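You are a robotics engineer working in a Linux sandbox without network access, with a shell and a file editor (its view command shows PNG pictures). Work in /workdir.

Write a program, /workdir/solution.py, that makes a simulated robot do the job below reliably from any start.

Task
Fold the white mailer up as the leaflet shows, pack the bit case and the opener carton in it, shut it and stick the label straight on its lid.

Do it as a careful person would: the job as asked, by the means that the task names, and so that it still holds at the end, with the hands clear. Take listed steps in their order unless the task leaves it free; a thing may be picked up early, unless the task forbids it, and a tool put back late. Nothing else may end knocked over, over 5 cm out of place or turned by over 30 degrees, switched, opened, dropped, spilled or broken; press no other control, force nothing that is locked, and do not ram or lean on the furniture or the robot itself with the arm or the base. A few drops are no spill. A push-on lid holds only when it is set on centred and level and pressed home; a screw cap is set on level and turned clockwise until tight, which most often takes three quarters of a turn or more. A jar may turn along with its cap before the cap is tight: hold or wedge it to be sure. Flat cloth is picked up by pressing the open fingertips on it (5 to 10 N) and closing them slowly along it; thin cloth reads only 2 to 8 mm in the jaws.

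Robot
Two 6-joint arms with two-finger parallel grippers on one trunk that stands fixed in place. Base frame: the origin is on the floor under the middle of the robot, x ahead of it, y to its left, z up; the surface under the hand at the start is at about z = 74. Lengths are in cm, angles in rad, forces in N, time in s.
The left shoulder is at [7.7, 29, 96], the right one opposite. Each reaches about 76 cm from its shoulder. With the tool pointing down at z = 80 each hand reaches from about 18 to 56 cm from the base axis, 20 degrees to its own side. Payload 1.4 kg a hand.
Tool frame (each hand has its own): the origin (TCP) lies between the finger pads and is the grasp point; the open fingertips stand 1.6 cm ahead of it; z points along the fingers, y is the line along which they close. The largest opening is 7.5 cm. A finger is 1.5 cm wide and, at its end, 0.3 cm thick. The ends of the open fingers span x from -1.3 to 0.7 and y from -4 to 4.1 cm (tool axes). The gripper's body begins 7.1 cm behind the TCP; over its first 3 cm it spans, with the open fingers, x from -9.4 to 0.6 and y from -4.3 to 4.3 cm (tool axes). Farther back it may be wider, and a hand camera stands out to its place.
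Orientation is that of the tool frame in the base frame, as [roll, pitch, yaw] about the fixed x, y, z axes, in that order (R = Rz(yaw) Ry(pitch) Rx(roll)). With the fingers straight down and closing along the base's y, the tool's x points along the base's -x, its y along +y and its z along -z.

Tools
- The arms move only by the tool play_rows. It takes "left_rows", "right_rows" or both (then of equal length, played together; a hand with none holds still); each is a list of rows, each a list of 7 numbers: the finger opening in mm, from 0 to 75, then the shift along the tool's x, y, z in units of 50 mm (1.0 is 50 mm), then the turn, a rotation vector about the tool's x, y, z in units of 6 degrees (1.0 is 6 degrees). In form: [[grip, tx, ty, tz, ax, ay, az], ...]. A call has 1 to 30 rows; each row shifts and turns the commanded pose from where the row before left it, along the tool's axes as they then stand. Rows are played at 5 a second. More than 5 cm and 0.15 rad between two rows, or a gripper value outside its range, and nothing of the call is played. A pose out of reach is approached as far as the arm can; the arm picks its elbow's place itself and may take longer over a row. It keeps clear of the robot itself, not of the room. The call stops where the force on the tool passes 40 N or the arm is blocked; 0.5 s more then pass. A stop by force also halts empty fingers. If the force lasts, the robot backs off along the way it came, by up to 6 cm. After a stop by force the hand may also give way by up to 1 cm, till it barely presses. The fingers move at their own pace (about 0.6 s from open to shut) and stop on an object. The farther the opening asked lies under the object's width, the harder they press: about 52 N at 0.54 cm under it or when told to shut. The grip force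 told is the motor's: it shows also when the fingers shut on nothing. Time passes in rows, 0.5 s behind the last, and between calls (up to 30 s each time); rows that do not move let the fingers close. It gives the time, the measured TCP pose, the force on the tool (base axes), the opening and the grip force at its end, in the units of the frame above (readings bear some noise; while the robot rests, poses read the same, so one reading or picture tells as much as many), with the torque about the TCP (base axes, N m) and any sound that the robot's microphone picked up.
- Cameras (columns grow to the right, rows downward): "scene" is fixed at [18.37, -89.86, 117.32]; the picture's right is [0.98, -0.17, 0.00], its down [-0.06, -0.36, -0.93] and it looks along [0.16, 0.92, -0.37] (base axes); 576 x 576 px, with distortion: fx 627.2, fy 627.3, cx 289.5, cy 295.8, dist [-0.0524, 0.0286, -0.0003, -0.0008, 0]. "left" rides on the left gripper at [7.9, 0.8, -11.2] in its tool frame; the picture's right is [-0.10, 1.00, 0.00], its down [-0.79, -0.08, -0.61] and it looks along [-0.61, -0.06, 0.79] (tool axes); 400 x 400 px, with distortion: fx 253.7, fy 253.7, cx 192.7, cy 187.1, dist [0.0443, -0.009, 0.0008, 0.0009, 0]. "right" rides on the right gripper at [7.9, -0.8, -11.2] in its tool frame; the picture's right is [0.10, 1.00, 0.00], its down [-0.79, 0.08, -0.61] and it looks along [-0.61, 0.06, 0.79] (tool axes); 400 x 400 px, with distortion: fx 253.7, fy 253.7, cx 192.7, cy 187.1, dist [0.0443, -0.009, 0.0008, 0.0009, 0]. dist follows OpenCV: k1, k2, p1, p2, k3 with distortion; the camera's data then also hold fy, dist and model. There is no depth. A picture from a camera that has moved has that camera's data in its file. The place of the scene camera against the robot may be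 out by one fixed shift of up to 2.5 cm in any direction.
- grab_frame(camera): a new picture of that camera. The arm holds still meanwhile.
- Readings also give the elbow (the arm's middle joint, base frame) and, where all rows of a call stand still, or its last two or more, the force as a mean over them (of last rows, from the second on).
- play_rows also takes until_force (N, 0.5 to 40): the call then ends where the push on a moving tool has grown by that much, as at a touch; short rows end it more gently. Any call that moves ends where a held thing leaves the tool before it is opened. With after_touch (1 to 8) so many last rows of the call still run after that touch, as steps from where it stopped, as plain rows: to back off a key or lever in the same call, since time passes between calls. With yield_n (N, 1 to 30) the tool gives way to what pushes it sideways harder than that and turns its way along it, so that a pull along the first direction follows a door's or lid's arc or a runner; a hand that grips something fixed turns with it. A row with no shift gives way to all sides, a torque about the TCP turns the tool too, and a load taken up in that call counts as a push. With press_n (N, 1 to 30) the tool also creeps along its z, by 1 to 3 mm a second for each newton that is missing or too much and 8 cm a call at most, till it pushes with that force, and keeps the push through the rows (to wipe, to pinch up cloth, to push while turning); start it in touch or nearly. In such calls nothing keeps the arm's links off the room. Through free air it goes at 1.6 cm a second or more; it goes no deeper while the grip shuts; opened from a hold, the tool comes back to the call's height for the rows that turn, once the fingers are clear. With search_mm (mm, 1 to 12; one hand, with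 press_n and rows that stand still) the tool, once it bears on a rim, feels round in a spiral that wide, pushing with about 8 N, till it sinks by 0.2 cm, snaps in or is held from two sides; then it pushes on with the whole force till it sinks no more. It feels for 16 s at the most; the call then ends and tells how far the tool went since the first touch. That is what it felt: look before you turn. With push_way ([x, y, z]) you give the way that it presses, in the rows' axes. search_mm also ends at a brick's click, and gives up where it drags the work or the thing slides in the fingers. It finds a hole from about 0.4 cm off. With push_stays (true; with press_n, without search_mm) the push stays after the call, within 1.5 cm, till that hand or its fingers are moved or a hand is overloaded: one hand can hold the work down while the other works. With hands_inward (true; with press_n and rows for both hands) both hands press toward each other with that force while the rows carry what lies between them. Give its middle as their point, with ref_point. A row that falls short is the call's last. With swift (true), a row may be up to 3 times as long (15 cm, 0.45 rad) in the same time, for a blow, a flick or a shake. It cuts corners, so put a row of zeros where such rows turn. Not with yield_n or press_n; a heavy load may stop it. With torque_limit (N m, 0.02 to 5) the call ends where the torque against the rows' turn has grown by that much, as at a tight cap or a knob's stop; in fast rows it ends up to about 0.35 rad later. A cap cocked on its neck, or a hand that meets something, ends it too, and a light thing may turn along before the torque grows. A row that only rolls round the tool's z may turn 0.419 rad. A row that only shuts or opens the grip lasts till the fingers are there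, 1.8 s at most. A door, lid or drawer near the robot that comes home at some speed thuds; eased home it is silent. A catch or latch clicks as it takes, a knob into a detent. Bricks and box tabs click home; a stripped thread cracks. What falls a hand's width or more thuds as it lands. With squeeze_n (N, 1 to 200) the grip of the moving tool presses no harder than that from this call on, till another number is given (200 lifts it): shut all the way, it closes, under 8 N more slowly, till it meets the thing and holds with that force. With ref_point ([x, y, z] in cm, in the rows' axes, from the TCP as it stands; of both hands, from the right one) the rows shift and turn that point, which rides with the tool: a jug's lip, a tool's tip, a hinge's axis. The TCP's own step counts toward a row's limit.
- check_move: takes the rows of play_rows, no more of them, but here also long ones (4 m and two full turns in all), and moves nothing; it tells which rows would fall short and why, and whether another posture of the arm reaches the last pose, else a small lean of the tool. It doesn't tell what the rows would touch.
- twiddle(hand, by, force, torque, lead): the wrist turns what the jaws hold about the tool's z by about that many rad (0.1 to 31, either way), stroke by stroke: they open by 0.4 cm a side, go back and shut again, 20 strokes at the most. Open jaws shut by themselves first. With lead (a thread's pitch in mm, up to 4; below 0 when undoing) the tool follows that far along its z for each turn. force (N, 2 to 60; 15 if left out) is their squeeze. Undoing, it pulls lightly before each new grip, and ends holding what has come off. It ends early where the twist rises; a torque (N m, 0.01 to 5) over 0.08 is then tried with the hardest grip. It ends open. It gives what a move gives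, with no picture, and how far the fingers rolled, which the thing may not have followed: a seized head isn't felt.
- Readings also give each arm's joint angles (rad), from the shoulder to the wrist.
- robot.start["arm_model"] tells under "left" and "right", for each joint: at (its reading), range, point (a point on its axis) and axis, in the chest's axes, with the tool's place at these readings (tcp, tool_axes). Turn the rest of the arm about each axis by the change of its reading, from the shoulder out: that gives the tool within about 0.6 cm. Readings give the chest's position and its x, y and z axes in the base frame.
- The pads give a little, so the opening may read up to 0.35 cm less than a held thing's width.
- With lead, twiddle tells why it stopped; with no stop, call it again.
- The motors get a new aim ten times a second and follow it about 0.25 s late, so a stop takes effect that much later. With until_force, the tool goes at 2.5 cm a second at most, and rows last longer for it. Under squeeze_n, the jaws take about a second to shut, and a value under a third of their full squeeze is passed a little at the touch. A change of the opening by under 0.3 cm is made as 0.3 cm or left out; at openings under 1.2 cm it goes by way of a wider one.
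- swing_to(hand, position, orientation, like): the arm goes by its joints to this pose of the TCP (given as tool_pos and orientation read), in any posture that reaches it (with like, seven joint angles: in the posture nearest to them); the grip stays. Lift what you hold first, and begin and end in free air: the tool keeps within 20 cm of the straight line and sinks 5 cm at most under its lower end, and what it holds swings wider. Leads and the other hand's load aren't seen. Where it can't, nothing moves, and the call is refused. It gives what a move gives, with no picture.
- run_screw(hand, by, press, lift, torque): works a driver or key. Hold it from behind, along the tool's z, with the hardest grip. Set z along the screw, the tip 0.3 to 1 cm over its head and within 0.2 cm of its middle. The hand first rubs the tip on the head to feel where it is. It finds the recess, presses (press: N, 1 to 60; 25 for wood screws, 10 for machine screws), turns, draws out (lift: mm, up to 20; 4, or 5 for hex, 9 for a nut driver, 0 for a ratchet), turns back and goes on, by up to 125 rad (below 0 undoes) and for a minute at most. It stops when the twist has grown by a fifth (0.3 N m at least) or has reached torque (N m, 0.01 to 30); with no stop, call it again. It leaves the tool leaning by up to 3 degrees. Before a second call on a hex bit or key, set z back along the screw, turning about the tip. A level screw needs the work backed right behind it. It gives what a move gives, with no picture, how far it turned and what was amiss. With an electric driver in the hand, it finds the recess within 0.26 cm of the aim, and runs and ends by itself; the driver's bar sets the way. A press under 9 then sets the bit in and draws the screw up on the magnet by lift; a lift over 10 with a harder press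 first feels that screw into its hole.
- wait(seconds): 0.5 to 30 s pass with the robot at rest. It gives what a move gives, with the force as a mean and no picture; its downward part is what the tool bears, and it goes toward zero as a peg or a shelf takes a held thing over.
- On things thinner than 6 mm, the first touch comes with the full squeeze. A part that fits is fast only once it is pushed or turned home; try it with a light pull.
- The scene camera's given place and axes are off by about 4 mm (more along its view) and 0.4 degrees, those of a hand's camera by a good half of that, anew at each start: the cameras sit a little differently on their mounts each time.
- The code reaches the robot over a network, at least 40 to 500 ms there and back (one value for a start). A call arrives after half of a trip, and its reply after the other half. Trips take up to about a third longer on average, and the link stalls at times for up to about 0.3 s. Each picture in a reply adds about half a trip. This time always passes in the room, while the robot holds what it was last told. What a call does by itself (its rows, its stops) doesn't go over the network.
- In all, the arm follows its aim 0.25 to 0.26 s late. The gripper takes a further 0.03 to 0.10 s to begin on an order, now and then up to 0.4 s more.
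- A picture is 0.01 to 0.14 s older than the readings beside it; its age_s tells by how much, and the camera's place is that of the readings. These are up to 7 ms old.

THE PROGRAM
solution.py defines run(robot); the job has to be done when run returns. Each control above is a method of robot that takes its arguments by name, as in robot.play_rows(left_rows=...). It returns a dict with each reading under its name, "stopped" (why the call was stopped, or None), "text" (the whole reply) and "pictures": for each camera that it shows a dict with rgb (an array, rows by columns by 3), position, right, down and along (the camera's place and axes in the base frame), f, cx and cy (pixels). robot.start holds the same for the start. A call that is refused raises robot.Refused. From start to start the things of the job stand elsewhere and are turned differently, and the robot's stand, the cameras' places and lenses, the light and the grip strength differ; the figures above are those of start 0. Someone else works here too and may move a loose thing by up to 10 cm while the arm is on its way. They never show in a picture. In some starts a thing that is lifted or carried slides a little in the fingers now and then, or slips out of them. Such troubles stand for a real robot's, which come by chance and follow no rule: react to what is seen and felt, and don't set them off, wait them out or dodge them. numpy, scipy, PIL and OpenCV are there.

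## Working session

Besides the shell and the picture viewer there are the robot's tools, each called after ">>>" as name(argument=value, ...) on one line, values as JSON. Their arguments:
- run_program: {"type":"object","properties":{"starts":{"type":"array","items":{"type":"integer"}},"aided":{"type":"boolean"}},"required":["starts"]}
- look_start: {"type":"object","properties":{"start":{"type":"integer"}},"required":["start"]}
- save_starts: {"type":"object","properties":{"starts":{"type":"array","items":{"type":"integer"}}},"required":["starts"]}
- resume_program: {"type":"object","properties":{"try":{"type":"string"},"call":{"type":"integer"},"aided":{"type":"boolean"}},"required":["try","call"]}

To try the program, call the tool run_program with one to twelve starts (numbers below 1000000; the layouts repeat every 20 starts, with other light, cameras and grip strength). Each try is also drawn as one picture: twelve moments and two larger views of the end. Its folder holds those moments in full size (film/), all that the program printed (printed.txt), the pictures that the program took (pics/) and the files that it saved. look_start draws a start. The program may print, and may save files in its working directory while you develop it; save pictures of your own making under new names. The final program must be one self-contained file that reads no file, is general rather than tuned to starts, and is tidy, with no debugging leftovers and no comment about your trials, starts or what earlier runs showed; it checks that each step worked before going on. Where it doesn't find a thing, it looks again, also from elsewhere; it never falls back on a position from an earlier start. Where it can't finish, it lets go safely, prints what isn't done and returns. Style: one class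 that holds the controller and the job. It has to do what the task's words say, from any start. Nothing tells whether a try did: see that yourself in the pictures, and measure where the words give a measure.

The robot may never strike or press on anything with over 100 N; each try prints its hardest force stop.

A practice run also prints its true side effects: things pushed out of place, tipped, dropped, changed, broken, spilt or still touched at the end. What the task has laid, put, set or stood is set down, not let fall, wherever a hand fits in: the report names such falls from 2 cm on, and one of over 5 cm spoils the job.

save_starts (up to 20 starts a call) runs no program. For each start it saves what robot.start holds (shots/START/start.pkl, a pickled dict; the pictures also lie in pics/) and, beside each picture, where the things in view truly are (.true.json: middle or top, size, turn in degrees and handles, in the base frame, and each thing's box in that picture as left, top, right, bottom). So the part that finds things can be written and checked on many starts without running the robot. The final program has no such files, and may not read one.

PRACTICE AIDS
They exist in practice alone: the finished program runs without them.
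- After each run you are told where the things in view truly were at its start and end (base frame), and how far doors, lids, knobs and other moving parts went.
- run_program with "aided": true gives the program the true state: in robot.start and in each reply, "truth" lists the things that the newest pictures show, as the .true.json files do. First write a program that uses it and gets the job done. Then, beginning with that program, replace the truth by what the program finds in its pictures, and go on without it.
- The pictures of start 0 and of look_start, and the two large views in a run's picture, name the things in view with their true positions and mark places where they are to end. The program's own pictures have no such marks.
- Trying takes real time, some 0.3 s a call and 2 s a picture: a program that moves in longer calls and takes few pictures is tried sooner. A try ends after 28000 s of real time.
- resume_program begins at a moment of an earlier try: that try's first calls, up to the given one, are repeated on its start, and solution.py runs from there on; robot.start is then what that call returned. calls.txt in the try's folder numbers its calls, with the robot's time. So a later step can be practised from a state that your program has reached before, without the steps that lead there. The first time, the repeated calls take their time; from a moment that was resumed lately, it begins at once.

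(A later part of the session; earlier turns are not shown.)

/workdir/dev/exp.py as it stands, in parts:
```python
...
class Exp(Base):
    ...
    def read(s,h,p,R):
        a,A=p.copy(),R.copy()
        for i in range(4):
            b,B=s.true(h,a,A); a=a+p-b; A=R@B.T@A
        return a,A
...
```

```bash
cd /workdir && ./build.sh && cp dev/job.py solution.py && cp dev/job.py dev/final_140.py && awk 'length>120{print FILENAME": "FNR": "length}' solution.py; python3 - <<'E'
import ast,re
s=open('/workdir/solution.py').read(); t=ast.parse(s)
defs=[n.name for n in ast.walk(t) if isinstance(n,(ast.FunctionDef,ast.ClassDef))]
consts=[x.id for n in t.body if isinstance(n,ast.Assign) for tg in n.targets for x in ast.walk(tg) if isinstance(x,ast.Name)]
print('unused:',[d for d in defs+consts if len(re.findall(r'\b'+d+r'\b',s))<2])
print('lines',s.count('\n'), 'prints',re.findall(r'print\(.*',s))
print([w for w in ('open(','pickle','truth','debug','TODO','trial','/workdir') if w in s])
E
cat src/2_vision.py
```

```text
unused: ['__init__']
lines 1981 prints ["print(f'Trying to {name}: {trouble}.')", "print('Not done: ' + ', '.join(name for name, *_ in steps) + '.')"]
[]
# ---------------------------------------------------------------- pictures
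# A shot is a picture's dict with the camera's place ('eye', 'axes') and maps of 'hue', 'green' and 'light',
# all three measured from the table's wood.

VIEW_CENTRE = vec(40, 0, 0)
ORANGE = -0.27


def project(shot, points):
    local = (points - shot['eye']) @ shot['axes']
    depth = np.maximum(local[..., 2], 1e-3)
    x, y = np.clip(local[..., 0] / depth, -2, 2), np.clip(local[..., 1] / depth, -2, 2)
    k1, k2, p1, p2, k3 = shot['dist']
    r2 = x * x + y * y
    radial = 1 + r2 * (k1 + r2 * (k2 + r2 * k3))
    return np.stack([shot['f'] * (x * radial + 2 * p1 * x * y + p2 * (r2 + 2 * x * x)) + shot['cx'],
                     shot['fy'] * (y * radial + 2 * p2 * x * y + p1 * (r2 + 2 * y * y)) + shot['cy']], -1)


def top_view(shot, image, xs, ys, height):
    """The image laid on a level plane; rows follow xs and columns ys. Unseen places are 0."""
    points = np.stack([*np.meshgrid(xs, ys, indexing='ij'), np.full((len(xs), len(ys)), TABLE + height)], -1)
    pixels = project(shot, points).astype(np.float32)
    return cv2.remap(image.astype(np.float32), pixels[..., 0], pixels[..., 1], cv2.INTER_LINEAR)


def sample(image, pixels):
    return map_coordinates(image, [pixels[..., 1], pixels[..., 0]], order=1, cval=np.nan)


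def shades(rgb):
    """Blueness, greenness and brightness, all logarithmic. Card is bluer than the table's wood."""
    smooth = cv2.GaussianBlur(rgb.astype(np.float32), (0, 0), 0.7) + 2
    return np.log(smooth[..., 2] / smooth[..., 0]), np.log(smooth[..., 1] / smooth[..., 0]), np.log(smooth.mean(2))


def wood_hue(shot, hue):
    """The hue of the table top, or None if too little of the table is in view."""
    xs, ys = np.arange(25, 60, 0.5), np.arange(-45, 45, 0.5)
    lit = top_view(shot, shot['light'], xs, ys, 0) > np.log(45)
    hues = top_view(shot, hue, xs, ys, 0)[lit]
    if len(hues) < 1000:
        return None
    return float(np.median(hues[hues < np.percentile(hues, 10) + 0.2]))


def card_votes(shot):
    """+1 where the picture shows card, -1 where it shows wood."""
    wood = (np.abs(shot['hue']) < 0.2) & (shot['light'] > -0.9)
    return ((shot['hue'] > 0.28) & (shot['light'] > -0.15)).astype(np.float32) - wood


def match_blank(shots, guess, span, turn):
    """The frame near the guess in which the flat blank best covers the card seen, and the cm² that agree."""
    cell, half = 0.4, 32
    offsets = np.arange(-half - span, half + span, cell)
    votes = sum(top_view(shot, card_votes(shot), guess[0] + offsets, guess[1] + offsets, CARD) for shot in shots)
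    best = (-np.inf, None)
    for yaw in guess[2] + np.arange(-turn, turn + 1, 2.0):
        blank = np.zeros((round(2 * half / cell),) * 2, np.uint8)
        for *_, outline in PANELS.values():
            corners = (outline @ rot_z(yaw)[:2, :2].T + half) / cell
            cv2.fillPoly(blank, [np.round(corners[:, ::-1] * 8).astype(np.int32)], 1, shift=3)
        template = 2 * blank.astype(np.float32) - cv2.dilate(blank, np.ones((11, 11), np.uint8))
        scores = cv2.matchTemplate(np.clip(votes, -1, 1), template, cv2.TM_CCORR) * cell ** 2
        row, column = np.unravel_index(scores.argmax(), scores.shape)
        if scores[row, column] > best[0]:
            best = scores[row, column], vec(guess[0] + row * cell - span, guess[1] + column * cell - span, yaw)
    return best[1], best[0]


def seen_from(shot, point, axes):
    """The shot as it would be if the plane through the point, with these axes, were the table at VIEW_CENTRE."""
    return dict(shot, eye=(shot['eye'] - point) @ axes + VIEW_CENTRE + TABLE * EZ, axes=axes.T @ shot['axes'])


def disc(size):
    return cv2.getStructuringElement(cv2.MORPH_ELLIPSE, (size, size))


def patches(shot, mask, height, trim, bridge):
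    """Frame, length and width of each patch that the mask makes on a level plane.

    Spurs under `trim` mm are cut off, and pieces less than `bridge` mm apart count as one.
    """
    xs, ys = np.arange(16, 72, 0.1), np.arange(-62, 62, 0.1)
    image = (top_view(shot, mask, xs, ys, height) > 0.5).astype(np.uint8)
    image = cv2.morphologyEx(image, cv2.MORPH_CLOSE, disc(9))
    cv2.fillPoly(image, cv2.findContours(image, cv2.RETR_EXTERNAL, cv2.CHAIN_APPROX_SIMPLE)[0], 1)
    image = cv2.morphologyEx(image, cv2.MORPH_OPEN, disc(trim))
    groups = cv2.connectedComponents(cv2.dilate(image, np.ones((bridge, bridge), np.uint8)))[1] * image
    found = []
    for group in np.flatnonzero(np.bincount(groups.ravel())[1:] > 500) + 1:
        (column, row), (wide, high), angle = cv2.minAreaRect(cv2.findNonZero((groups == group).astype(np.uint8)))
        frame = vec(xs[0] + row / 10, ys[0] + column / 10, wrap(90 * (wide > high) - angle, 180))
        found.append((frame, vec(max(wide, high), min(wide, high)) / 10 + 0.1))
    return found


def block(shot, frame, outline, level, thickness):
    """Frame, length and width of the block that shows this outline on its middle plane.

    The outline is made by the top edges that face away from the camera and the bottom edges that face it.
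    """
    eye = to_frame(frame, shot['eye'])
    edges = np.outer((1, -1), outline / 2) - eye[:2]
    edges *= (eye[2] - level - thickness * (edges * [[1], [-1]] > 0)) / (eye[2] - level - thickness / 2)
    return vec(*to_base(frame, (*eye[:2] + edges.mean(0), 0))[:2], frame[2]), edges[0] - edges[1]


def past_glare(shot, frame, seen, length, height):
    """Frame, length and width of a block with the end put back that glare has washed out, if any."""
    missing = length - seen[0]
    beyond = list(itertools.product(seen[0] / 2 + missing * vec(0.2, 0.5, 0.8), (-1, 0, 1), [height]))
    ends = to_base(frame, [beyond, np.multiply(beyond, (-1, 1, 1))])
    light = np.median(sample(shot['light'], project(shot, ends)), axis=1)
    if 0.7 < missing < 6 and light.min() > -0.9 and light.max() > max(0.2, light.min() + 0.2):
        middle = to_base(frame, np.sign(light[0] - light[1]) * missing / 2 * EX)
        return vec(*middle[:2], frame[2]), vec(length - 0.15 * missing, seen[1])
    return frame, seen


def spot(shot, name, level=0):
    """The frame in which the shot shows the thing, by how much its size is off, and its length; None if unseen."""
    size = SIZES[name]
    if name == 'label':
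        paper = (shot['hue'] > 0.2) & (shot['light'] > 0)
        feeder = (shot['hue'] > 0.35) & (np.abs(shot['light'] + 0.75) < 0.6)
        found = [patch for patch in patches(shot, paper, level, 31 if level else 9, 1) if not level
                 or top_view(shot, feeder, *(patch[0][:2, None] + np.arange(-7, 8)), level).mean() > 0.15]
    else:
        mask = (shot['green'] > 0.3 if name == 'bit case' else shot['green'] < ORANGE) & (shot['light'] > -1.8)
        found = [past_glare(shot, *block(shot, *patch, level, size[2]), size[0], level + size[2])
                 for patch in patches(shot, mask, level + size[2] / 2, 3, 45)]
    return min(((frame, np.abs(seen - size[:2]).max(), seen[0]) for frame, seen in found),
               key=lambda choice: choice[1], default=None)


def carton_offset(shots, box):
    """How far left of its place the opener carton lies in the box; 0 unless the shots show both its ends."""
    size, ys = SIZES['opener carton'], np.arange(-8.5, 8.5, 0.1)
    top = np.broadcast_arrays(np.arange(-4, 4, 0.1)[:, None], ys, LEVELS['opener carton'] + size[2])
    points = to_base(box, np.stack(top, -1))
    seen = ys[np.any([(sample(shot['green'], project(shot, points)) < ORANGE).sum(0) > 8 for shot in shots], 0)]
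    return (seen[0] + seen[-1]) / 2 - PACKING_PLACE[1] if len(seen) and seen[-1] - seen[0] > size[0] - 1.2 else 0


# ---------------------------------------------------------------- fitting the mailer's edges to pictures
# A state gives the box frame ('x', 'y', 'yaw') and the angle of each panel that is folded.

def borders(outline):
    """Start, direction, length and outward normal of each side of a clockwise outline."""
    sides = np.roll(outline, -1, 0) - outline
    lengths = np.linalg.norm(sides, axis=1)
    directions = sides / lengths[:, None]
    return outline, directions, lengths, directions[:, ::-1] * (-1, 1)


def inside(outline, points):
    starts, _, _, normals = borders(outline)
    return (points @ normals.T <= (starts * normals).sum(1)).all(1)


def rim_samples():
    """Points along the panels' borders in the flat blank: place, outward normal, panel, cut edge or crease."""
    rows = []
    for index, (*_, outline) in enumerate(PANELS.values()):
        for start, direction, length, normal in zip(*borders(outline)):
            count = int(length / 0.55) if length > 1 else 0
            rows += [(*(start + direction * length * (i + 0.5) / count), *normal, index) for i in range(count)]
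    rows = np.array([row for row in rows if row[0] > -11.5 or abs(row[1]) > 1.4])
    beyond = rows[:, :2] + 0.1 * rows[:, 2:4]
    cut = ~np.any([inside(outline, beyond) for *_, outline in PANELS.values()], axis=0)
    return (np.c_[rows[:, :2], np.full(len(rows), CARD / 2)], np.c_[rows[:, 2:4], np.zeros(len(rows))],
            rows[:, 4].astype(int), cut)


RIM_POINTS, RIM_NORMALS, RIM_PANEL, RIM_CUT = rim_samples()


def frame_of(state):
    return vec(state['x'], state['y'], state['yaw'])


def placed_panels(state):
    """Turns and shifts from the flat blank to the base frame, in the order of PANELS."""
    turn, poses = rot_z(state['yaw']), panel_poses(state).values()
    return np.array([turn @ pose[0] for pose in poses]), to_base(frame_of(state), [pose[1] for pose in poses])


def first_card(placed, eye, points):
    """How far along the line from the eye to each point the first panel is met (1 at the point)."""
    nearest = np.full(len(points), np.inf)
    for (*_, outline), turn, shift in zip(PANELS.values(), *placed):
        start, rays = (eye - shift) @ turn, (points - eye) @ turn
        part = (CARD / 2 - start[2]) / np.where(np.abs(rays[:, 2]) < 1e-9, 1e-9, rays[:, 2])
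        met = (part > 0) & inside(outline, start[:2] + part[:, None] * rays[:, :2])
        nearest = np.where(met, np.minimum(nearest, part), nearest)
    return nearest


def visible_rim(state, shot):
    """The rim samples where the shot should show card ending: points, outward normals and panels."""
    placed = turns, shifts = placed_panels(state)
    turn = turns[RIM_PANEL]
    middles = np.einsum('nij,nj->ni', turn, RIM_POINTS) + shifts[RIM_PANEL]
    normals = np.einsum('nij,nj->ni', turn, RIM_NORMALS)
    sights = shot['eye'] - middles
    distances = np.linalg.norm(sights, axis=1)
    sights /= distances[:, None]
    facing = (turn[:, :, 2] * sights).sum(1)
    points = middles + turn[:, :, 2] * np.sign(facing)[:, None] * CARD / 2
    across = normals - sights * (normals * sights).sum(1)[:, None]
    across /= np.linalg.norm(across, axis=1)[:, None]
    unhidden = first_card(placed, shot['eye'], points - 0.1 * across) > 1 - 0.15 / distances
    outermost = np.isinf(first_card(placed, shot['eye'], points + 0.4 * across))
    edge_shows = RIM_CUT & ((normals * sights).sum(1) * CARD * shot['f'] / distances > 0.8)
    keep = unhidden & (outermost | edge_shows) & (np.abs(facing) > 0.12)
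    return points[keep], normals[keep], np.cross(turn[:, :, 2], normals)[keep], RIM_PANEL[keep]


def image_normals(shot, points, normals, tangents):
    """Pixels of the points, and the unit vectors that lead straight out over the edge in the picture."""
    pixels = project(shot, points)
    along = project(shot, points + 0.05 * tangents) - pixels
    out = along[:, ::-1] * (1, -1) / np.maximum(np.linalg.norm(along, axis=1), 1e-9)[:, None]
    return pixels, out * np.sign(((project(shot, points + 0.05 * normals) - pixels) * out).sum(1))[:, None]


def find_edges(shot, pixels, out, reach):
    """How far out from each pixel card ends, within reach; NaN where no such edge is seen."""
    offsets = np.arange(-reach - 2, reach + 2.1, 0.25)
    along = out[:, ::-1] * (1, -1)
    lines = pixels[:, None, None] + offsets[:, None, None] * out[:, None, None] \
        + vec(-1, 0, 1)[:, None] * along[:, None, None]
    hue, light = sample(shot['hue'], lines).mean(2), sample(shot['light'], lines).mean(2)
    drop = hue[:, 4:-12] - hue[:, 12:-4] + 0.5 * np.abs(light[:, 4:-12] - light[:, 12:-4])
    card = (hue[:, :-16] > 0.15) & (light[:, :-16] > -0.7)
    ends = (hue[:, :-16] - np.minimum(hue[:, 12:-4], hue[:, 16:]) > 0.1) & (light[:, 16:] > -1.2)
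    peaks = (drop >= np.roll(drop, 1, 1)) & (drop > np.roll(drop, -1, 1)) & (drop > 0.1)
    peaks[:, [0, -1]] = False
    merit = np.where(card & ends & peaks, np.minimum(drop, 0.3) * (1 - 0.5 * np.abs(offsets[8:-8]) / reach), 0)
    return np.where(merit.max(1) > 0, offsets[8:-8][merit.argmax(1)], np.nan)


def levers(state, names, points, panels):
    """How each point moves per unit of each named value of the state."""
    turns, shifts = placed_panels(state)
    order = list(PANELS)
    moves = []
    for name in names:
        if name in ('x', 'y'):
            moves.append(np.tile(EX if name == 'x' else EY, (len(points), 1)))
        elif name == 'yaw':
            moves.append(np.radians(np.cross(EZ, points - to_base(frame_of(state), ORIGIN))))
        else:
            index, (_, point, direction, _) = order.index(name), PANELS[name]
            carried = np.isin(panels, [order.index(panel) for panel in borne_by(name)])
            crease = turns[index] @ point + shifts[index]
            moves.append(np.radians(np.cross(turns[index] @ direction, points - crease)) * carried[:, None])
    return np.reshape(moves, (len(names), len(points), 3))


def borne_by(name):
    return [name] + [panel for child in PANELS if PANELS[child][0] == name for panel in borne_by(child)]


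def fit_edges(shots, state, prior, spreads, camera_spread, reaches):
    """Adjust the values named in spreads, and the shots' cameras, till the mailer's rim lies on the edges seen.

    Returns the state, its covariance (the named values, then shift and turn of each camera)
    and, for each sample that found an edge, how many pixels it is left off by.
    """
    state, names = dict(state), list(spreads)
    sigma = np.r_[[spreads[name] for name in names], np.tile(np.repeat(camera_spread, 3), len(shots))]
    moved = np.r_[[state[name] - prior[name] for name in names], np.zeros(6 * len(shots))]
    for reach in reaches:
        slopes, misses = [], []
        for number, shot in enumerate(shots):
            points, normals, tangents, panels = visible_rim(state, shot)
            pixels, out = image_normals(shot, points, normals, tangents)
            miss = find_edges(shot, pixels, out, reach)
            found = np.isfinite(miss)
            points, pixels, out = points[found], pixels[found], out[found]
            gradient = np.stack([((project(shot, points + 0.01 * axis) - pixels) * out).sum(1) / 0.01
                                 for axis in np.eye(3)], 1)
            block, first = np.zeros((len(points), len(sigma))), len(names) + 6 * number
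            block[:, :len(names)] = (levers(state, names, points, panels[found]) * gradient).sum(2).T
            block[:, first:first + 6] = np.c_[-gradient, np.cross(gradient, points - shot['eye'])]
            slopes.append(block)
            misses.append(miss[found])
        slopes, misses, step = np.vstack(slopes), np.concatenate(misses), np.zeros(len(sigma))
        for _ in range(5):
            weights = 1 / (1 + ((misses - slopes @ step) / max(0.6, reach / 4)) ** 2)
            normal = slopes.T @ (slopes * weights[:, None]) + np.diag(sigma ** -2)
            step = np.linalg.solve(normal, slopes.T @ (weights * misses) - moved / sigma ** 2)
        moved += step
        for name, change in zip(names, step):
            state[name] += change
        for shot, change in zip(shots, step[len(names):].reshape(-1, 6)):
            shot['eye'], shot['axes'] = shot['eye'] + change[:3], rotation(change[3:]) @ shot['axes']
    return state, np.linalg.inv(normal), misses - slopes @ step


def flat_state(frame):
    return dict(dict.fromkeys(PANELS, 0.0), x=frame[0], y=frame[1], yaw=frame[2])


def mailer_corners(state):
    turns, shifts = placed_panels(state)
    return [outline @ turn[:, :2].T + shift for (*_, outline), turn, shift in zip(PANELS.values(), turns, shifts)]


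def table_votes(shot):
    """A small picture that is +1 where card hides the table and -1 where wood is seen."""
    rows, columns = np.indices(shot['hue'].shape)
    rays = np.stack([columns - shot['cx'], rows - shot['cy'], np.full(rows.shape, shot['f'])], -1) @ shot['axes'].T
    ground = shot['eye'] + rays * (TABLE - shot['eye'][2]) / np.minimum(rays[..., 2:], -1e-3)
    table = (ground[..., 0] > shot['table front']) & (ground[..., 0] < 57) & (np.abs(ground[..., 1]) < 48)
    card = table & (shot['hue'] > 0.15) & (shot['light'] > -0.7)
    wood = (np.abs(shot['hue'] + 0.06) < 0.16) & (shot['light'] > -1)
    return cv2.resize(card.astype(np.float32) - wood, None, fx=0.25, fy=0.25, interpolation=cv2.INTER_AREA)


def match_outline(shots, prior, spreads, doubts):
    """The state in which the mailer covers most card and least wood, and how much of what it covers is wood.

    A close view has many pixels and deep shade, and so counts less.
    """
    corners = np.vstack(mailer_corners(prior))
    depths = [((corners - shot['eye']) @ shot['axes'][:, 2]).min() for shot in shots]
    views = [(shot, table_votes(shot) * min(depth / 22, 1) ** 3) for shot, depth in zip(shots, depths) if depth > 5]
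    cuts = np.cumsum([len(outline) for *_, outline in PANELS.values()])[:-1]

    def covered(state):
        points, found = np.vstack(mailer_corners(state)), []
        for shot, votes in views:
            mask = np.zeros(votes.shape, np.uint8)
            for outline in np.split((4 * project(shot, points) - 6).astype(np.int32), cuts):
                cv2.fillConvexPoly(mask, outline, 1, shift=4)
            found.append(votes[mask > 0])
        return np.concatenate(found)

    def merit(state):
        return covered(state).sum() - 8 * sum(np.log1p(((state[name] - prior[name]) / spread) ** 2)
                                              for name, spread in spreads.items())

    def best_of(state, choices):
        others = [dict(state, **dict(zip(choices, values))) for values in itertools.product(*choices.values())]
        return max([state] + others, key=merit)

    def settled(state):
        for scale in (2, 1, 1, 0.5, 0.5, 0.25, 0.25):
            if scale >= 1:
                state = best_of(state, doubts)
            for name, spread in spreads.items():
                state = best_of(state, {name: state[name] + scale * spread * vec(-2, -1, 1, 2)})
        return state

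    jumps = {'x': np.arange(-9, 10, 3), 'y': np.arange(-9, 10, 3), 'yaw': vec(-15, 0, 15)}
    far = best_of(prior, {name: prior[name] + jumps[name] for name in jumps if name in spreads})
    best = settled(prior) if far is prior else max(settled(prior), settled(far), key=merit)
    return best, (covered(best) < 0).mean()


def fit_mailer(shots, prior, doubts, steady):
    """The state that the shots show, or None if they are unclear.

    Doubts lists far angles that folds may have. A steady mailer is known to be very near its prior frame.
    """
    def loose(name):
        side = {'front': LEFT, 'back': RIGHT}.get(name, name.split()[0])
        locked = prior['lid'] > 82 or (prior.get(f'{side} inner', 0) > 90 and 'wing' not in name)
        return name in doubts or (prior[name] and not locked)

    folds = {name: 6 for name in PANELS if loose(name)}
    spreads = {'x': 1, 'y': 1, 'yaw': 2.5, **folds}
    rough, wood = match_outline(shots, prior, folds if steady else spreads, doubts)
    prior = {name: rough[name] if name in ('x', 'y', 'yaw') or abs(rough[name] - value) > 15 else value
             for name, value in prior.items()}
    state, _, misses = fit_edges(shots, rough, prior, spreads, (0.15, 0.005), (8, 5, 3, 2))
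    return state if wood < 0.2 and (np.abs(misses) < 0.7).sum() > max(40, 0.55 * len(misses)) else None


def locate_camera(shot, guess):
    """The camera's place and axes in the flat blank's frame, and their covariance; None if the fit is poor."""
    frame, _ = match_blank([shot], guess, 12, 12)
    shot = dict(shot, eye=to_frame(frame, shot['eye']) + TABLE * EZ, axes=rot_z(-frame[2]) @ shot['axes'])
    state = flat_state(ORIGIN)
    _, covariance, misses = fit_edges([shot], state, state, {}, (3, 0.15), (12, 8, 5, 3, 2, 2))
    if (np.abs(misses) < 0.7).sum() < max(40, 0.7 * len(misses)):
        return None
    return shot['eye'] - TABLE * EZ, shot['axes'], covariance


# ---------------------------------------------------------------- calibration

SCENE_SPREAD = np.r_[[1.5] * 3, [0.01] * 3]
POSE_SCATTER = np.diag(np.r_[[0.07] * 3, [0.003] * 3] ** 2)


def camera_pose(mount, errors):
    """Place and axes of a camera, from its mount as read with a picture and the errors of what carries it."""
    if mount['camera'] == 'scene':
        return mount['eye'] + errors[:3], rotation(errors[3:]) @ mount['axes']
    tcp, axes = true_pose(mount['camera'], mount['joints'], mount['torques'], errors)
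    return tcp + axes @ (mount['eye'] + errors[6:9]), axes @ rotation(errors[9:12]) @ mount['axes']


def calibrate(sightings, errors, frames):
    """The errors of the arms and cameras, and the blank's frames, that best explain the sightings.

    A sighting is (mount, index of the frame, result of locate_camera). Also returns each one's misfit.
    """
    spreads = {LEFT: ERROR_SPREAD, RIGHT: ERROR_SPREAD, 'scene': SCENE_SPREAD}
    sigma = np.concatenate(list(spreads.values()))
    cuts = np.cumsum([len(spread) for spread in spreads.values()])
    whiteners = [np.linalg.inv(np.linalg.cholesky(seen[2] + POSE_SCATTER)) for *_, seen in sightings]

    def unpack(x):
        return dict(zip(spreads, np.split(x[:cuts[-1]] * sigma, cuts))), x[cuts[-1]:].reshape(-1, 3)

    def misfits(x):
        errors, frames = unpack(x)
        rows = []
        for (mount, index, seen), whitener in zip(sightings, whiteners):
            eye, axes = camera_pose(mount, errors[mount['camera']])
            turn = rotation_vector(rot_z(-frames[index][2]) @ axes @ seen[1].T)
            rows.append(whitener @ np.r_[to_frame(frames[index], eye) - seen[0], turn])
        return np.array(rows)

    x = np.r_[np.concatenate([errors[camera] for camera in spreads]) / sigma, np.ravel(frames)]
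    pull = np.diag(np.r_[np.ones(cuts[-1]), np.full(3 * len(frames), 1e-3)])
    centre = np.r_[np.zeros(cuts[-1]), np.ravel(frames)]
    for _ in range(3):
        start, base = x, misfits(x)
        slopes = np.stack([(misfits(x + 1e-3 * unit) - base) / 1e-3 for unit in np.eye(len(x))], -1)
        weights = np.ones(len(base))
        for _ in range(10):
            weighted = (slopes * weights[:, None, None]).reshape(-1, len(x)).T
            x = start - np.linalg.solve(weighted @ slopes.reshape(-1, len(x)) + pull,
                                        weighted @ base.ravel() + pull @ (start - centre))
            misfit = np.linalg.norm(base + slopes @ (x - start), axis=1)
            weights = 1 / (1 + (misfit / 5) ** 2) ** 2
    return *unpack(x), misfit
```

>>> run_program(starts=[212,213,214,215,216,217,218,219,220,221,222,223])

```text
start 212: the program ran to its end; ended at 903 s after 492 calls; force stops 0; side effects: none; picture: runs/140_start212/film.png
truly, at the start (base frame, cm): white mailer middle [38.8, 7.4, 74.1], turned -66.0 degrees; bit case middle [44.0, 38.2, 74.9], turned -105.0 degrees; white mailer inside top [39.2, 7.6, 74.3], turned -66.0 degrees; opener carton middle [55.4, 41.9, 74.9], turned 43.0 degrees; label middle [48.9, -24.9, 81.5], turned -109.0 degrees; white mailer front wall middle [31.1, 3.9, 74.1], turned to 0.0 degrees (shut 90.0, open 0.0); white mailer right front ear middle [35.9, -6.4, 74.1], turned to -0.0 degrees (shut 90.0, open 0.0); white mailer left inner wall middle [30.8, 25.1, 74.1], turned to 0.0 degrees (shut 90.0, open 0.0); white mailer left wall top middle [32.3, 22.0, 74.1], turned to 0.0 degrees (shut 90.0, open 0.0); white mailer left front ear middle [26.5, 14.3, 74.1], turned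 to -0.0 degrees (shut 90.0, open 0.0); white mailer right outer wall middle [44.0, -4.0, 74.1], turned to -0.0 degrees (shut 90.0, open 0.0); white mailer left outer wall middle [33.7, 18.8, 74.1], turned to -0.0 degrees (shut 90.0, open 0.0); white mailer left back ear middle [41.8, 21.2, 74.1], turned to 0.0 degrees (shut 90.0, open 0.0); white mailer right wall top middle [45.4, -7.2, 74.1], turned to 0.0 degrees (shut 90.0, open 0.0); white mailer left lid wing middle [50.0, 24.0, 74.1], turned to 0.0 degrees (shut 90.0, open 0.0); white mailer right inner wall middle [46.8, -10.3, 74.1], turned to 0.0 degrees (shut 90.0, open 0.0)
truly, at the end (base frame, cm): white mailer middle [39.3, 10.1, 74.1], turned -79.0 degrees; label middle [39.2, 8.3, 80.4], turned -80.0 degrees; white mailer right wall top middle [41.0, 1.3, 80.5], turned to 79.6 degrees (shut 90.0, open 0.0); white mailer left wall top middle [37.5, 19.0, 80.5], turned to 78.9 degrees (shut 90.0, open 0.0); white mailer right outer wall middle [41.0, 1.0, 77.3], turned to 89.6 degrees (shut 90.0, open 0.0); white mailer right inner wall middle [40.9, 1.7, 77.5], turned to 99.6 degrees (shut 90.0, open 0.0); white mailer right lid wing middle [40.9, 2.3, 77.9], turned to 95.1 degrees (shut 90.0, open 0.0); white mailer left outer wall middle [37.5, 19.3, 77.3], turned to 89.7 degrees (shut 90.0, open 0.0); white mailer left inner wall middle [37.6, 18.6, 77.5], turned to 100.3 degrees (shut 90.0, open 0.0); white mailer left lid wing middle [37.9, 17.9, 77.9], turned to 97.6 degrees (shut 90.0, open 0.0); label feeder middle [53.0, -26.3, 77.7], turned -109.0 degrees; white mailer lid middle [39.3, 10.1, 80.2], turned to 91.3 degrees (shut 90.0, open 0.0); white mailer tuck flap middle [34.2, 9.2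, 77.2], turned to 88.3 degrees (shut 90.0, open 0.0); white mailer front wall middle [33.9, 9.1, 77.3], turned to 89.1 degrees (shut 90.0, open 0.0); white mailer back wall middle [44.5, 11.2, 77.3], turned to 91.2 degrees (shut 90.0, open 0.0)
truly, parts that move: white mailer front wall turns from 90 (shut) to 0 (open) degrees: 0 at the start, 0 to 158.4 on the way, 89.1 at the end; white mailer right front ear turns from 90 (shut) to 0 (open) degrees: -0 at the start, -69.5 to 146.6 on the way, 89.5 at the end; white mailer left inner wall turns from 90 (shut) to 0 (open) degrees: 0 at the start, 0 to 119.4 on the way, 100.3 at the end; white mailer left wall top turns from 90 (shut) to 0 (open) degrees: 0 at the start, 0 to 80.9 on the way, 78.9 at the end; white mailer left front ear turns from 90 (shut) to 0 (open) degrees: -0 at the start, -69.5 to 142.2 on the way, 89.5 at the end; white mailer right outer wall turns from 90 (shut) to 0 (open) degrees: -0 at the start, -0.2 to 90.4 on the way, 89.6 at the end; white mailer left outer wall turns from 90 (shut) to 0 (open) degrees: -0 at the start, -0 to 90.4 on the way, 89.7 at the end; white mailer left back ear turns from 90 (shut) to 0 (open) degrees: 0 at the start, -76.5 to 147 on the way, 89.5 at the end
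Trying to pack the bit case: the bit case slipped from the fingers.

start 213: the program ran to its end; ended at 848 s after 555 calls; force stops 0; side effects: none; picture: runs/140_start213/film.png
truly, at the start (base frame, cm): white mailer middle [29.1, -16.5, 74.1], turned -91.0 degrees; bit case middle [28.8, 18.5, 74.9], turned -10.0 degrees; white mailer inside top [29.5, -16.5, 74.3], turned -91.0 degrees; opener carton middle [45.7, 14.4, 74.9], turned 13.0 degrees; label middle [41.2, -51.6, 81.5], turned -70.0 degrees; white mailer left inner wall middle [29.3, 2.9, 74.1], turned to 0.0 degrees (shut 90.0, open 0.0); white mailer left wall top middle [29.3, -0.5, 74.1], turned to 0.0 degrees (shut 90.0, open 0.0); white mailer right inner wall middle [28.8, -35.9, 74.1], turned to 0.0 degrees (shut 90.0, open 0.0); white mailer right wall top middle [28.9, -32.5, 74.1], turned to 0.0 degrees (shut 90.0, open 0.0); white mailer right back ear middle [37.3, -28.0, 74.1], turned to 0.0 degrees (shut 90.0, open 0.0); white mailer left outer wall middle [29.2, -4.0, 74.1], turned to -0.0 degrees (shut 90.0, open 0.0); white mailer right outer wall middle [28.9, -29.0, 74.1], turned to -0.0 degrees (shut 90.0, open 0.0); white mailer left front ear middle [20.8, -5.0, 74.1], turned to -0.0 degrees (shut 90.0, open 0.0); white mailer left back ear middle [37.6, -5.2, 74.1], turned to 0.0 degrees (shut 90.0, open 0.0); white mailer right lid wing middle [45.9, -27.3, 74.1], turned to 0.0 degrees (shut 90.0, open 0.0); label feeder middle [45.2, -50.1, 77.7], turned -70.0 degrees
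truly, at the end (base frame, cm): label middle [42.0, 10.2, 80.4], turned -81.0 degrees; white mailer left wall top middle [39.8, 20.6, 80.5], turned to 77.1 degrees (shut 90.0, open 0.0); white mailer right wall top middle [42.4, 2.8, 80.5], turned to 79.6 degrees (shut 90.0, open 0.0); white mailer left outer wall middle [39.7, 21.0, 77.3], turned to 89.7 degrees (shut 90.0, open 0.0); white mailer left front ear middle [36.7, 20.2, 77.2], turned to 89.5 degrees (shut 90.0, open 0.0); white mailer left inner wall middle [39.8, 20.3, 77.5], turned to 102.0 degrees (shut 90.0, open 0.0); white mailer left lid wing middle [40.0, 19.5, 77.9], turned to 97.3 degrees (shut 90.0, open 0.0); white mailer right outer wall middle [42.5, 2.5, 77.3], turned to 89.6 degrees (shut 90.0, open 0.0); white mailer right front ear middle [39.4, 2.3, 77.2], turned to 89.5 degrees (shut 90.0, open 0.0); white mailer right inner wall middle [42.4, 3.2, 77.5], turned to 99.6 degrees (shut 90.0, open 0.0); white mailer right lid wing middle [42.4, 3.9, 77.9], turned to 97.9 degrees (shut 90.0, open 0.0); white mailer lid middle [41.1, 11.7, 80.2], turned to 91.3 degrees (shut 90.0, open 0.0); white mailer tuck flap middle [36.0, 10.9, 77.2], turned to 88.3 degrees (shut 90.0, open 0.0); white mailer front wall middle [35.7, 10.9, 77.3], turned to 88.2 degrees (shut 90.0, open 0.0); white mailer back wall middle [46.4, 12.5, 77.3], turned to 91.2 degrees (shut 90.0, open 0.0); white mailer leaflet middle [70.8, -7.2, 87.3], turned -85.0 degrees
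truly, parts that move: white mailer left inner wall turns from 90 (shut) to 0 (open) degrees: 0 at the start, 0 to 119.3 on the way, 102 at the end; white mailer left wall top turns from 90 (shut) to 0 (open) degrees: 0 at the start, 0 to 80.2 on the way, 77.1 at the end; white mailer right inner wall turns from 90 (shut) to 0 (open) degrees: 0 at the start, 0 to 110.8 on the way, 99.6 at the end; white mailer right wall top turns from 90 (shut) to 0 (open) degrees: 0 at the start, 0 to 88.5 on the way, 79.6 at the end; white mailer right back ear turns from 90 (shut) to 0 (open) degrees: 0 at the start, -75.6 to 147.3 on the way, 89.5 at the end; white mailer left outer wall turns from 90 (shut) to 0 (open) degrees: -0 at the start, -0 to 90.4 on the way, 89.7 at the end; white mailer right outer wall turns from 90 (shut) to 0 (open) degrees: -0 at the start, -0 to 90.4 on the way, 89.6 at the end; white mailer left front ear turns from 90 (shut) to 0 (open) degrees: -0 at the start, -70 to 145 on the way, 89.5 at the end
Trying to make room: the bit case has moved.
Trying to fold the wings: the opener carton has slid under a wing.

start 214: the program ran to its end; ended at 1041 s after 562 calls; force stops 0; side effects: none; picture: runs/140_start214/film.png
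truly, at the start (base frame, cm): white mailer middle [27.5, -1.0, 74.1], turned -116.0 degrees; bit case middle [28.3, 39.4, 74.9], turned 137.0 degrees; white mailer inside top [27.8, -1.2, 74.3], turned -116.0 degrees; opener carton middle [44.1, 27.5, 74.9], turned 78.0 degrees; label middle [41.5, -29.1, 81.5], turned -100.0 degrees; white mailer left inner wall middle [36.0, 16.5, 74.1], turned to 0.0 degrees (shut 90.0, open 0.0); white mailer back wall middle [35.2, -4.7, 74.1], turned to -0.0 degrees (shut 90.0, open 0.0); white mailer left wall top middle [34.5, 13.4, 74.1], turned to 0.0 degrees (shut 90.0, open 0.0); white mailer right back ear middle [30.0, -14.9, 74.1], turned to 0.0 degrees (shut 90.0, open 0.0); white mailer left outer wall middle [33.0, 10.2, 74.1], turned to -0.0 degrees (shut 90.0, open 0.0); white mailer right outer wall middle [22.0, -12.2, 74.1], turned to -0.0 degrees (shut 90.0, open 0.0); white mailer lid middle [42.7, -8.4, 74.1], turned to -0.0 degrees (shut 90.0, open 0.0); white mailer right lid wing middle [38.1, -17.9, 74.1], turned to 0.0 degrees (shut 90.0, open 0.0); white mailer left front ear middle [24.9, 12.9, 74.1], turned to -0.0 degrees (shut 90.0, open 0.0); white mailer right wall top middle [20.5, -15.4, 74.1], turned to 0.0 degrees (shut 90.0, open 0.0); white mailer left back ear middle [40.0, 5.5, 74.1], turned to 0.0 degrees (shut 90.0, open 0.0)
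truly, at the end (base frame, cm): white mailer middle [39.8, 10.8, 74.1], turned -81.0 degrees; label middle [39.7, 8.9, 80.4], turned -81.0 degrees; white mailer left wall top middle [38.3, 19.7, 80.5], turned to 78.0 degrees (shut 90.0, open 0.0); white mailer right wall top middle [41.2, 1.9, 80.5], turned to 79.7 degrees (shut 90.0, open 0.0); white mailer left outer wall middle [38.3, 20.1, 77.3], turned to 89.7 degrees (shut 90.0, open 0.0); white mailer right outer wall middle [41.3, 1.6, 77.3], turned to 89.6 degrees (shut 90.0, open 0.0); white mailer left front ear middle [35.3, 19.3, 77.2], turned to 89.5 degrees (shut 90.0, open 0.0); white mailer left inner wall middle [38.4, 19.4, 77.5], turned to 101.2 degrees (shut 90.0, open 0.0); white mailer right inner wall middle [41.2, 2.3, 77.5], turned to 99.6 degrees (shut 90.0, open 0.0); white mailer left lid wing middle [38.6, 18.7, 77.9], turned to 97.3 degrees (shut 90.0, open 0.0); white mailer right lid wing middle [41.1, 3.1, 77.9], turned to 98.6 degrees (shut 90.0, open 0.0); label feeder middle [45.8, -29.8, 77.7], turned -100.0 degrees; white mailer lid middle [39.8, 10.8, 80.2], turned to 91.3 degrees (shut 90.0, open 0.0); white mailer tuck flap middle [34.7, 10.0, 77.2], turned to 88.3 degrees (shut 90.0, open 0.0); white mailer front wall middle [34.4, 10.0, 77.3], turned to 89.1 degrees (shut 90.0, open 0.0); white mailer back wall middle [45.0, 11.7, 77.3], turned to 91.2 degrees (shut 90.0, open 0.0)
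truly, parts that move: white mailer left inner wall turns from 90 (shut) to 0 (open) degrees: 0 at the start, 0 to 116.9 on the way, 101.2 at the end; white mailer back wall turns from 90 (shut) to 0 (open) degrees: -0 at the start, -0 to 161.5 on the way, 91.2 at the end; white mailer left wall top turns from 90 (shut) to 0 (open) degrees: 0 at the start, 0 to 80.4 on the way, 78 at the end; white mailer right back ear turns from 90 (shut) to 0 (open) degrees: 0 at the start, -73.6 to 155 on the way, 89.5 at the end; white mailer left outer wall turns from 90 (shut) to 0 (open) degrees: -0 at the start, -0 to 90.4 on the way, 89.7 at the end; white mailer right outer wall turns from 90 (shut) to 0 (open) degrees: -0 at the start, -0 to 90.4 on the way, 89.6 at the end; white mailer lid turns from 90 (shut) to 0 (open) degrees: -0 at the start, -52.7 to 91.3 on the way, 91.3 at the end; white mailer right lid wing turns from 90 (shut) to 0 (open) degrees: 0 at the start, 0 to 166 on the way, 98.6 at the end
Trying to pack the opener carton: the opener carton has moved.
Trying to fold the wings: the opener carton has slid under a wing.

start 215: the program ran to its end; ended at 869 s after 484 calls; force stops 0; side effects: none; picture: runs/140_start215/film.png
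truly, at the start (base frame, cm): white mailer middle [42.8, -1.0, 74.1], turned -81.0 degrees; bit case middle [43.3, 35.4, 74.9], turned -88.0 degrees; white mailer inside top [43.2, -0.9, 74.3], turned -81.0 degrees; opener carton middle [55.3, 29.2, 74.9], turned 121.0 degrees; label middle [47.6, -40.4, 81.5], turned -59.0 degrees; white mailer right front ear middle [36.2, -13.4, 74.1], turned to -0.0 degrees (shut 90.0, open 0.0); white mailer front wall middle [34.4, -2.2, 74.1], turned to 0.0 degrees (shut 90.0, open 0.0); white mailer left front ear middle [32.8, 9.1, 74.1], turned to -0.0 degrees (shut 90.0, open 0.0); white mailer right outer wall middle [44.7, -13.3, 74.1], turned to -0.0 degrees (shut 90.0, open 0.0); white mailer left wall top middle [40.4, 14.9, 74.1], turned to 0.0 degrees (shut 90.0, open 0.0); white mailer left inner wall middle [39.9, 18.2, 74.1], turned to 0.0 degrees (shut 90.0, open 0.0); white mailer right wall top middle [45.2, -16.8, 74.1], turned to 0.0 degrees (shut 90.0, open 0.0); white mailer left outer wall middle [41.0, 11.4, 74.1], turned to -0.0 degrees (shut 90.0, open 0.0); white mailer right inner wall middle [45.7, -20.2, 74.1], turned to 0.0 degrees (shut 90.0, open 0.0); white mailer left back ear middle [49.4, 11.5, 74.1], turned to 0.0 degrees (shut 90.0, open 0.0); white mailer right back ear middle [52.8, -11.0, 74.1], turned to 0.0 degrees (shut 90.0, open 0.0)
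truly, at the end (base frame, cm): white mailer middle [38.7, 8.2, 74.1], turned -82.0 degrees; label middle [39.2, 6.5, 80.4], turned -83.0 degrees; white mailer right wall top middle [40.0, -0.7, 80.5], turned to 80.2 degrees (shut 90.0, open 0.0); white mailer left wall top middle [37.4, 17.2, 80.5], turned to 79.6 degrees (shut 90.0, open 0.0); white mailer right outer wall middle [40.0, -1.0, 77.3], turned to 89.6 degrees (shut 90.0, open 0.0); white mailer left outer wall middle [37.3, 17.5, 77.3], turned to 89.6 degrees (shut 90.0, open 0.0); white mailer right inner wall middle [39.9, -0.3, 77.5], turned to 99.0 degrees (shut 90.0, open 0.0); white mailer right lid wing middle [40.0, 0.4, 77.9], turned to 96.7 degrees (shut 90.0, open 0.0); white mailer left inner wall middle [37.4, 16.8, 77.5], turned to 99.6 degrees (shut 90.0, open 0.0); white mailer lid middle [38.7, 8.2, 80.2], turned to 91.5 degrees (shut 90.0, open 0.0); white mailer tuck flap middle [33.6, 7.5, 77.2], turned to 88.1 degrees (shut 90.0, open 0.0); white mailer front wall middle [33.3, 7.4, 77.3], turned to 89.4 degrees (shut 90.0, open 0.0); white mailer back wall middle [44.0, 9.0, 77.3], turned to 91.0 degrees (shut 90.0, open 0.0); label feeder middle [51.3, -38.2, 77.7], turned -59.0 degrees; white mailer leaflet middle [82.1, -11.1, 87.3], turned -97.0 degrees
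truly, parts that move: white mailer right front ear turns from 90 (shut) to 0 (open) degrees: -0 at the start, -72 to 146.3 on the way, 89.5 at the end; white mailer front wall turns from 90 (shut) to 0 (open) degrees: 0 at the start, 0 to 159.2 on the way, 89.4 at the end; white mailer left front ear turns from 90 (shut) to 0 (open) degrees: -0 at the start, -72 to 144.5 on the way, 89.5 at the end; white mailer right outer wall turns from 90 (shut) to 0 (open) degrees: -0 at the start, -0.1 to 90.4 on the way, 89.6 at the end; white mailer left wall top turns from 90 (shut) to 0 (open) degrees: 0 at the start, 0 to 83.1 on the way, 79.6 at the end; white mailer left inner wall turns from 90 (shut) to 0 (open) degrees: 0 at the start, 0 to 118.5 on the way, 99.6 at the end; white mailer right wall top turns from 90 (shut) to 0 (open) degrees: 0 at the start, 0 to 91.1 on the way, 80.2 at the end; white mailer left outer wall turns from 90 (shut) to 0 (open) degrees: -0 at the start, -0 to 90.4 on the way, 89.6 at the end

start 216: the program ran to its end; ended at 935 s after 528 calls; force stops 0; side effects: none; picture: runs/140_start216/film.png
truly, at the start (base frame, cm): white mailer middle [28.6, -7.8, 74.1], turned -104.0 degrees; bit case middle [32.8, 22.7, 74.9], turned 145.0 degrees; white mailer inside top [29.0, -7.8, 74.3], turned -104.0 degrees; opener carton middle [45.7, 32.7, 74.9], turned 54.0 degrees; label middle [40.2, -45.8, 81.5], turned -78.0 degrees; white mailer left inner wall middle [33.3, 11.1, 74.1], turned to 0.0 degrees (shut 90.0, open 0.0); white mailer left wall top middle [32.5, 7.8, 74.1], turned to 0.0 degrees (shut 90.0, open 0.0); white mailer right back ear middle [34.0, -20.8, 74.1], turned to 0.0 degrees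 (shut 90.0, open 0.0); white mailer left outer wall middle [31.6, 4.4, 74.1], turned to -0.0 degrees (shut 90.0, open 0.0); white mailer back wall middle [36.9, -9.8, 74.1], turned to -0.0 degrees (shut 90.0, open 0.0); white mailer right lid wing middle [42.5, -22.1, 74.1], turned to 0.0 degrees (shut 90.0, open 0.0); white mailer right outer wall middle [25.6, -19.9, 74.1], turned to -0.0 degrees (shut 90.0, open 0.0); white mailer left front ear middle [23.2, 5.3, 74.1], turned to -0.0 degrees (shut 90.0, open 0.0); white mailer lid middle [45.1, -11.8, 74.1], turned to -0.0 degrees (shut 90.0, open 0.0); white mailer left back ear middle [39.5, 1.3, 74.1], turned to 0.0 degrees (shut 90.0, open 0.0); white mailer right wall top middle [24.8, -23.3, 74.1], turned to 0.0 degrees (shut 90.0, open 0.0)
truly, at the end (base frame, cm): label middle [39.3, 7.0, 80.4], turned -80.0 degrees; white mailer right wall top middle [40.7, -0.4, 80.5], turned to 80.0 degrees (shut 90.0, open 0.0); white mailer left wall top middle [37.4, 17.3, 80.5], turned to 77.9 degrees (shut 90.0, open 0.0); white mailer right outer wall middle [40.7, -0.7, 77.3], turned to 89.6 degrees (shut 90.0, open 0.0); white mailer left outer wall middle [37.3, 17.6, 77.3], turned to 89.7 degrees (shut 90.0, open 0.0); white mailer right inner wall middle [40.6, 0.0, 77.5], turned to 99.2 degrees (shut 90.0, open 0.0); white mailer left inner wall middle [37.4, 16.9, 77.5], turned to 101.4 degrees (shut 90.0, open 0.0); white mailer right lid wing middle [40.6, 0.7, 77.9], turned to 97.2 degrees (shut 90.0, open 0.0); white mailer lid middle [39.1, 8.5, 80.2], turned to 91.5 degrees (shut 90.0, open 0.0); white mailer tuck flap middle [34.0, 7.5, 77.2], turned to 88.0 degrees (shut 90.0, open 0.0); white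 mailer front wall middle [33.7, 7.5, 77.3], turned to 89.4 degrees (shut 90.0, open 0.0); white mailer back wall middle [44.3, 9.4, 77.3], turned to 91.0 degrees (shut 90.0, open 0.0); white mailer leaflet middle [71.8, -7.2, 87.3], turned -86.0 degrees; label feeder middle [44.4, -44.9, 77.7], turned -78.0 degrees
truly, parts that move: white mailer left inner wall turns from 90 (shut) to 0 (open) degrees: 0 at the start, 0 to 119.7 on the way, 101.4 at the end; white mailer left wall top turns from 90 (shut) to 0 (open) degrees: 0 at the start, 0 to 80.2 on the way, 77.9 at the end; white mailer right back ear turns from 90 (shut) to 0 (open) degrees: 0 at the start, -73.1 to 146 on the way, 89.5 at the end; white mailer left outer wall turns from 90 (shut) to 0 (open) degrees: -0 at the start, -0 to 90.4 on the way, 89.7 at the end; white mailer back wall turns from 90 (shut) to 0 (open) degrees: -0 at the start, -0 to 161.6 on the way, 91 at the end; white mailer right lid wing turns from 90 (shut) to 0 (open) degrees: 0 at the start, 0 to 165.2 on the way, 97.2 at the end; white mailer right outer wall turns from 90 (shut) to 0 (open) degrees: -0 at the start, -0.1 to 90.4 on the way, 89.6 at the end; white mailer left front ear turns from 90 (shut) to 0 (open) degrees: -0 at the start, -72 to 144.5 on the way, 89.5 at the end

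start 217: the program ran to its end; ended at 877 s after 495 calls; force stops 0; side effects: none; picture: runs/140_start217/film.png
truly, at the start (base frame, cm): white mailer middle [31.2, -1.3, 74.1], turned -100.0 degrees; bit case middle [27.2, 28.8, 74.9], turned -17.0 degrees; white mailer inside top [31.6, -1.4, 74.3], turned -100.0 degrees; opener carton middle [43.7, 27.7, 74.9], turned -177.0 degrees; label middle [44.2, -35.1, 81.5], turned -123.0 degrees; white mailer left inner wall middle [34.6, 17.8, 74.1], turned to 0.0 degrees (shut 90.0, open 0.0); white mailer right outer wall middle [29.1, -13.6, 74.1], turned to -0.0 degrees (shut 90.0, open 0.0); white mailer left wall top middle [34.0, 14.4, 74.1], turned to 0.0 degrees (shut 90.0, open 0.0); white mailer right wall top middle [28.4, -17.0, 74.1], turned to 0.0 degrees (shut 90.0, open 0.0); white mailer right back ear middle [37.5, -14.0, 74.1], turned to 0.0 degrees (shut 90.0, open 0.0); white mailer left outer wall middle [33.4, 11.0, 74.1], turned to -0.0 degrees (shut 90.0, open 0.0); white mailer right inner wall middle [27.8, -20.4, 74.1], turned to 0.0 degrees (shut 90.0, open 0.0); white mailer right front ear middle [21.0, -11.0, 74.1], turned to -0.0 degrees (shut 90.0, open 0.0); white mailer left back ear middle [41.5, 8.4, 74.1], turned to 0.0 degrees (shut 90.0, open 0.0); white mailer back wall middle [39.7, -2.8, 74.1], turned to -0.0 degrees (shut 90.0, open 0.0); white mailer left front ear middle [24.9, 11.4, 74.1], turned to -0.0 degrees (shut 90.0, open 0.0)
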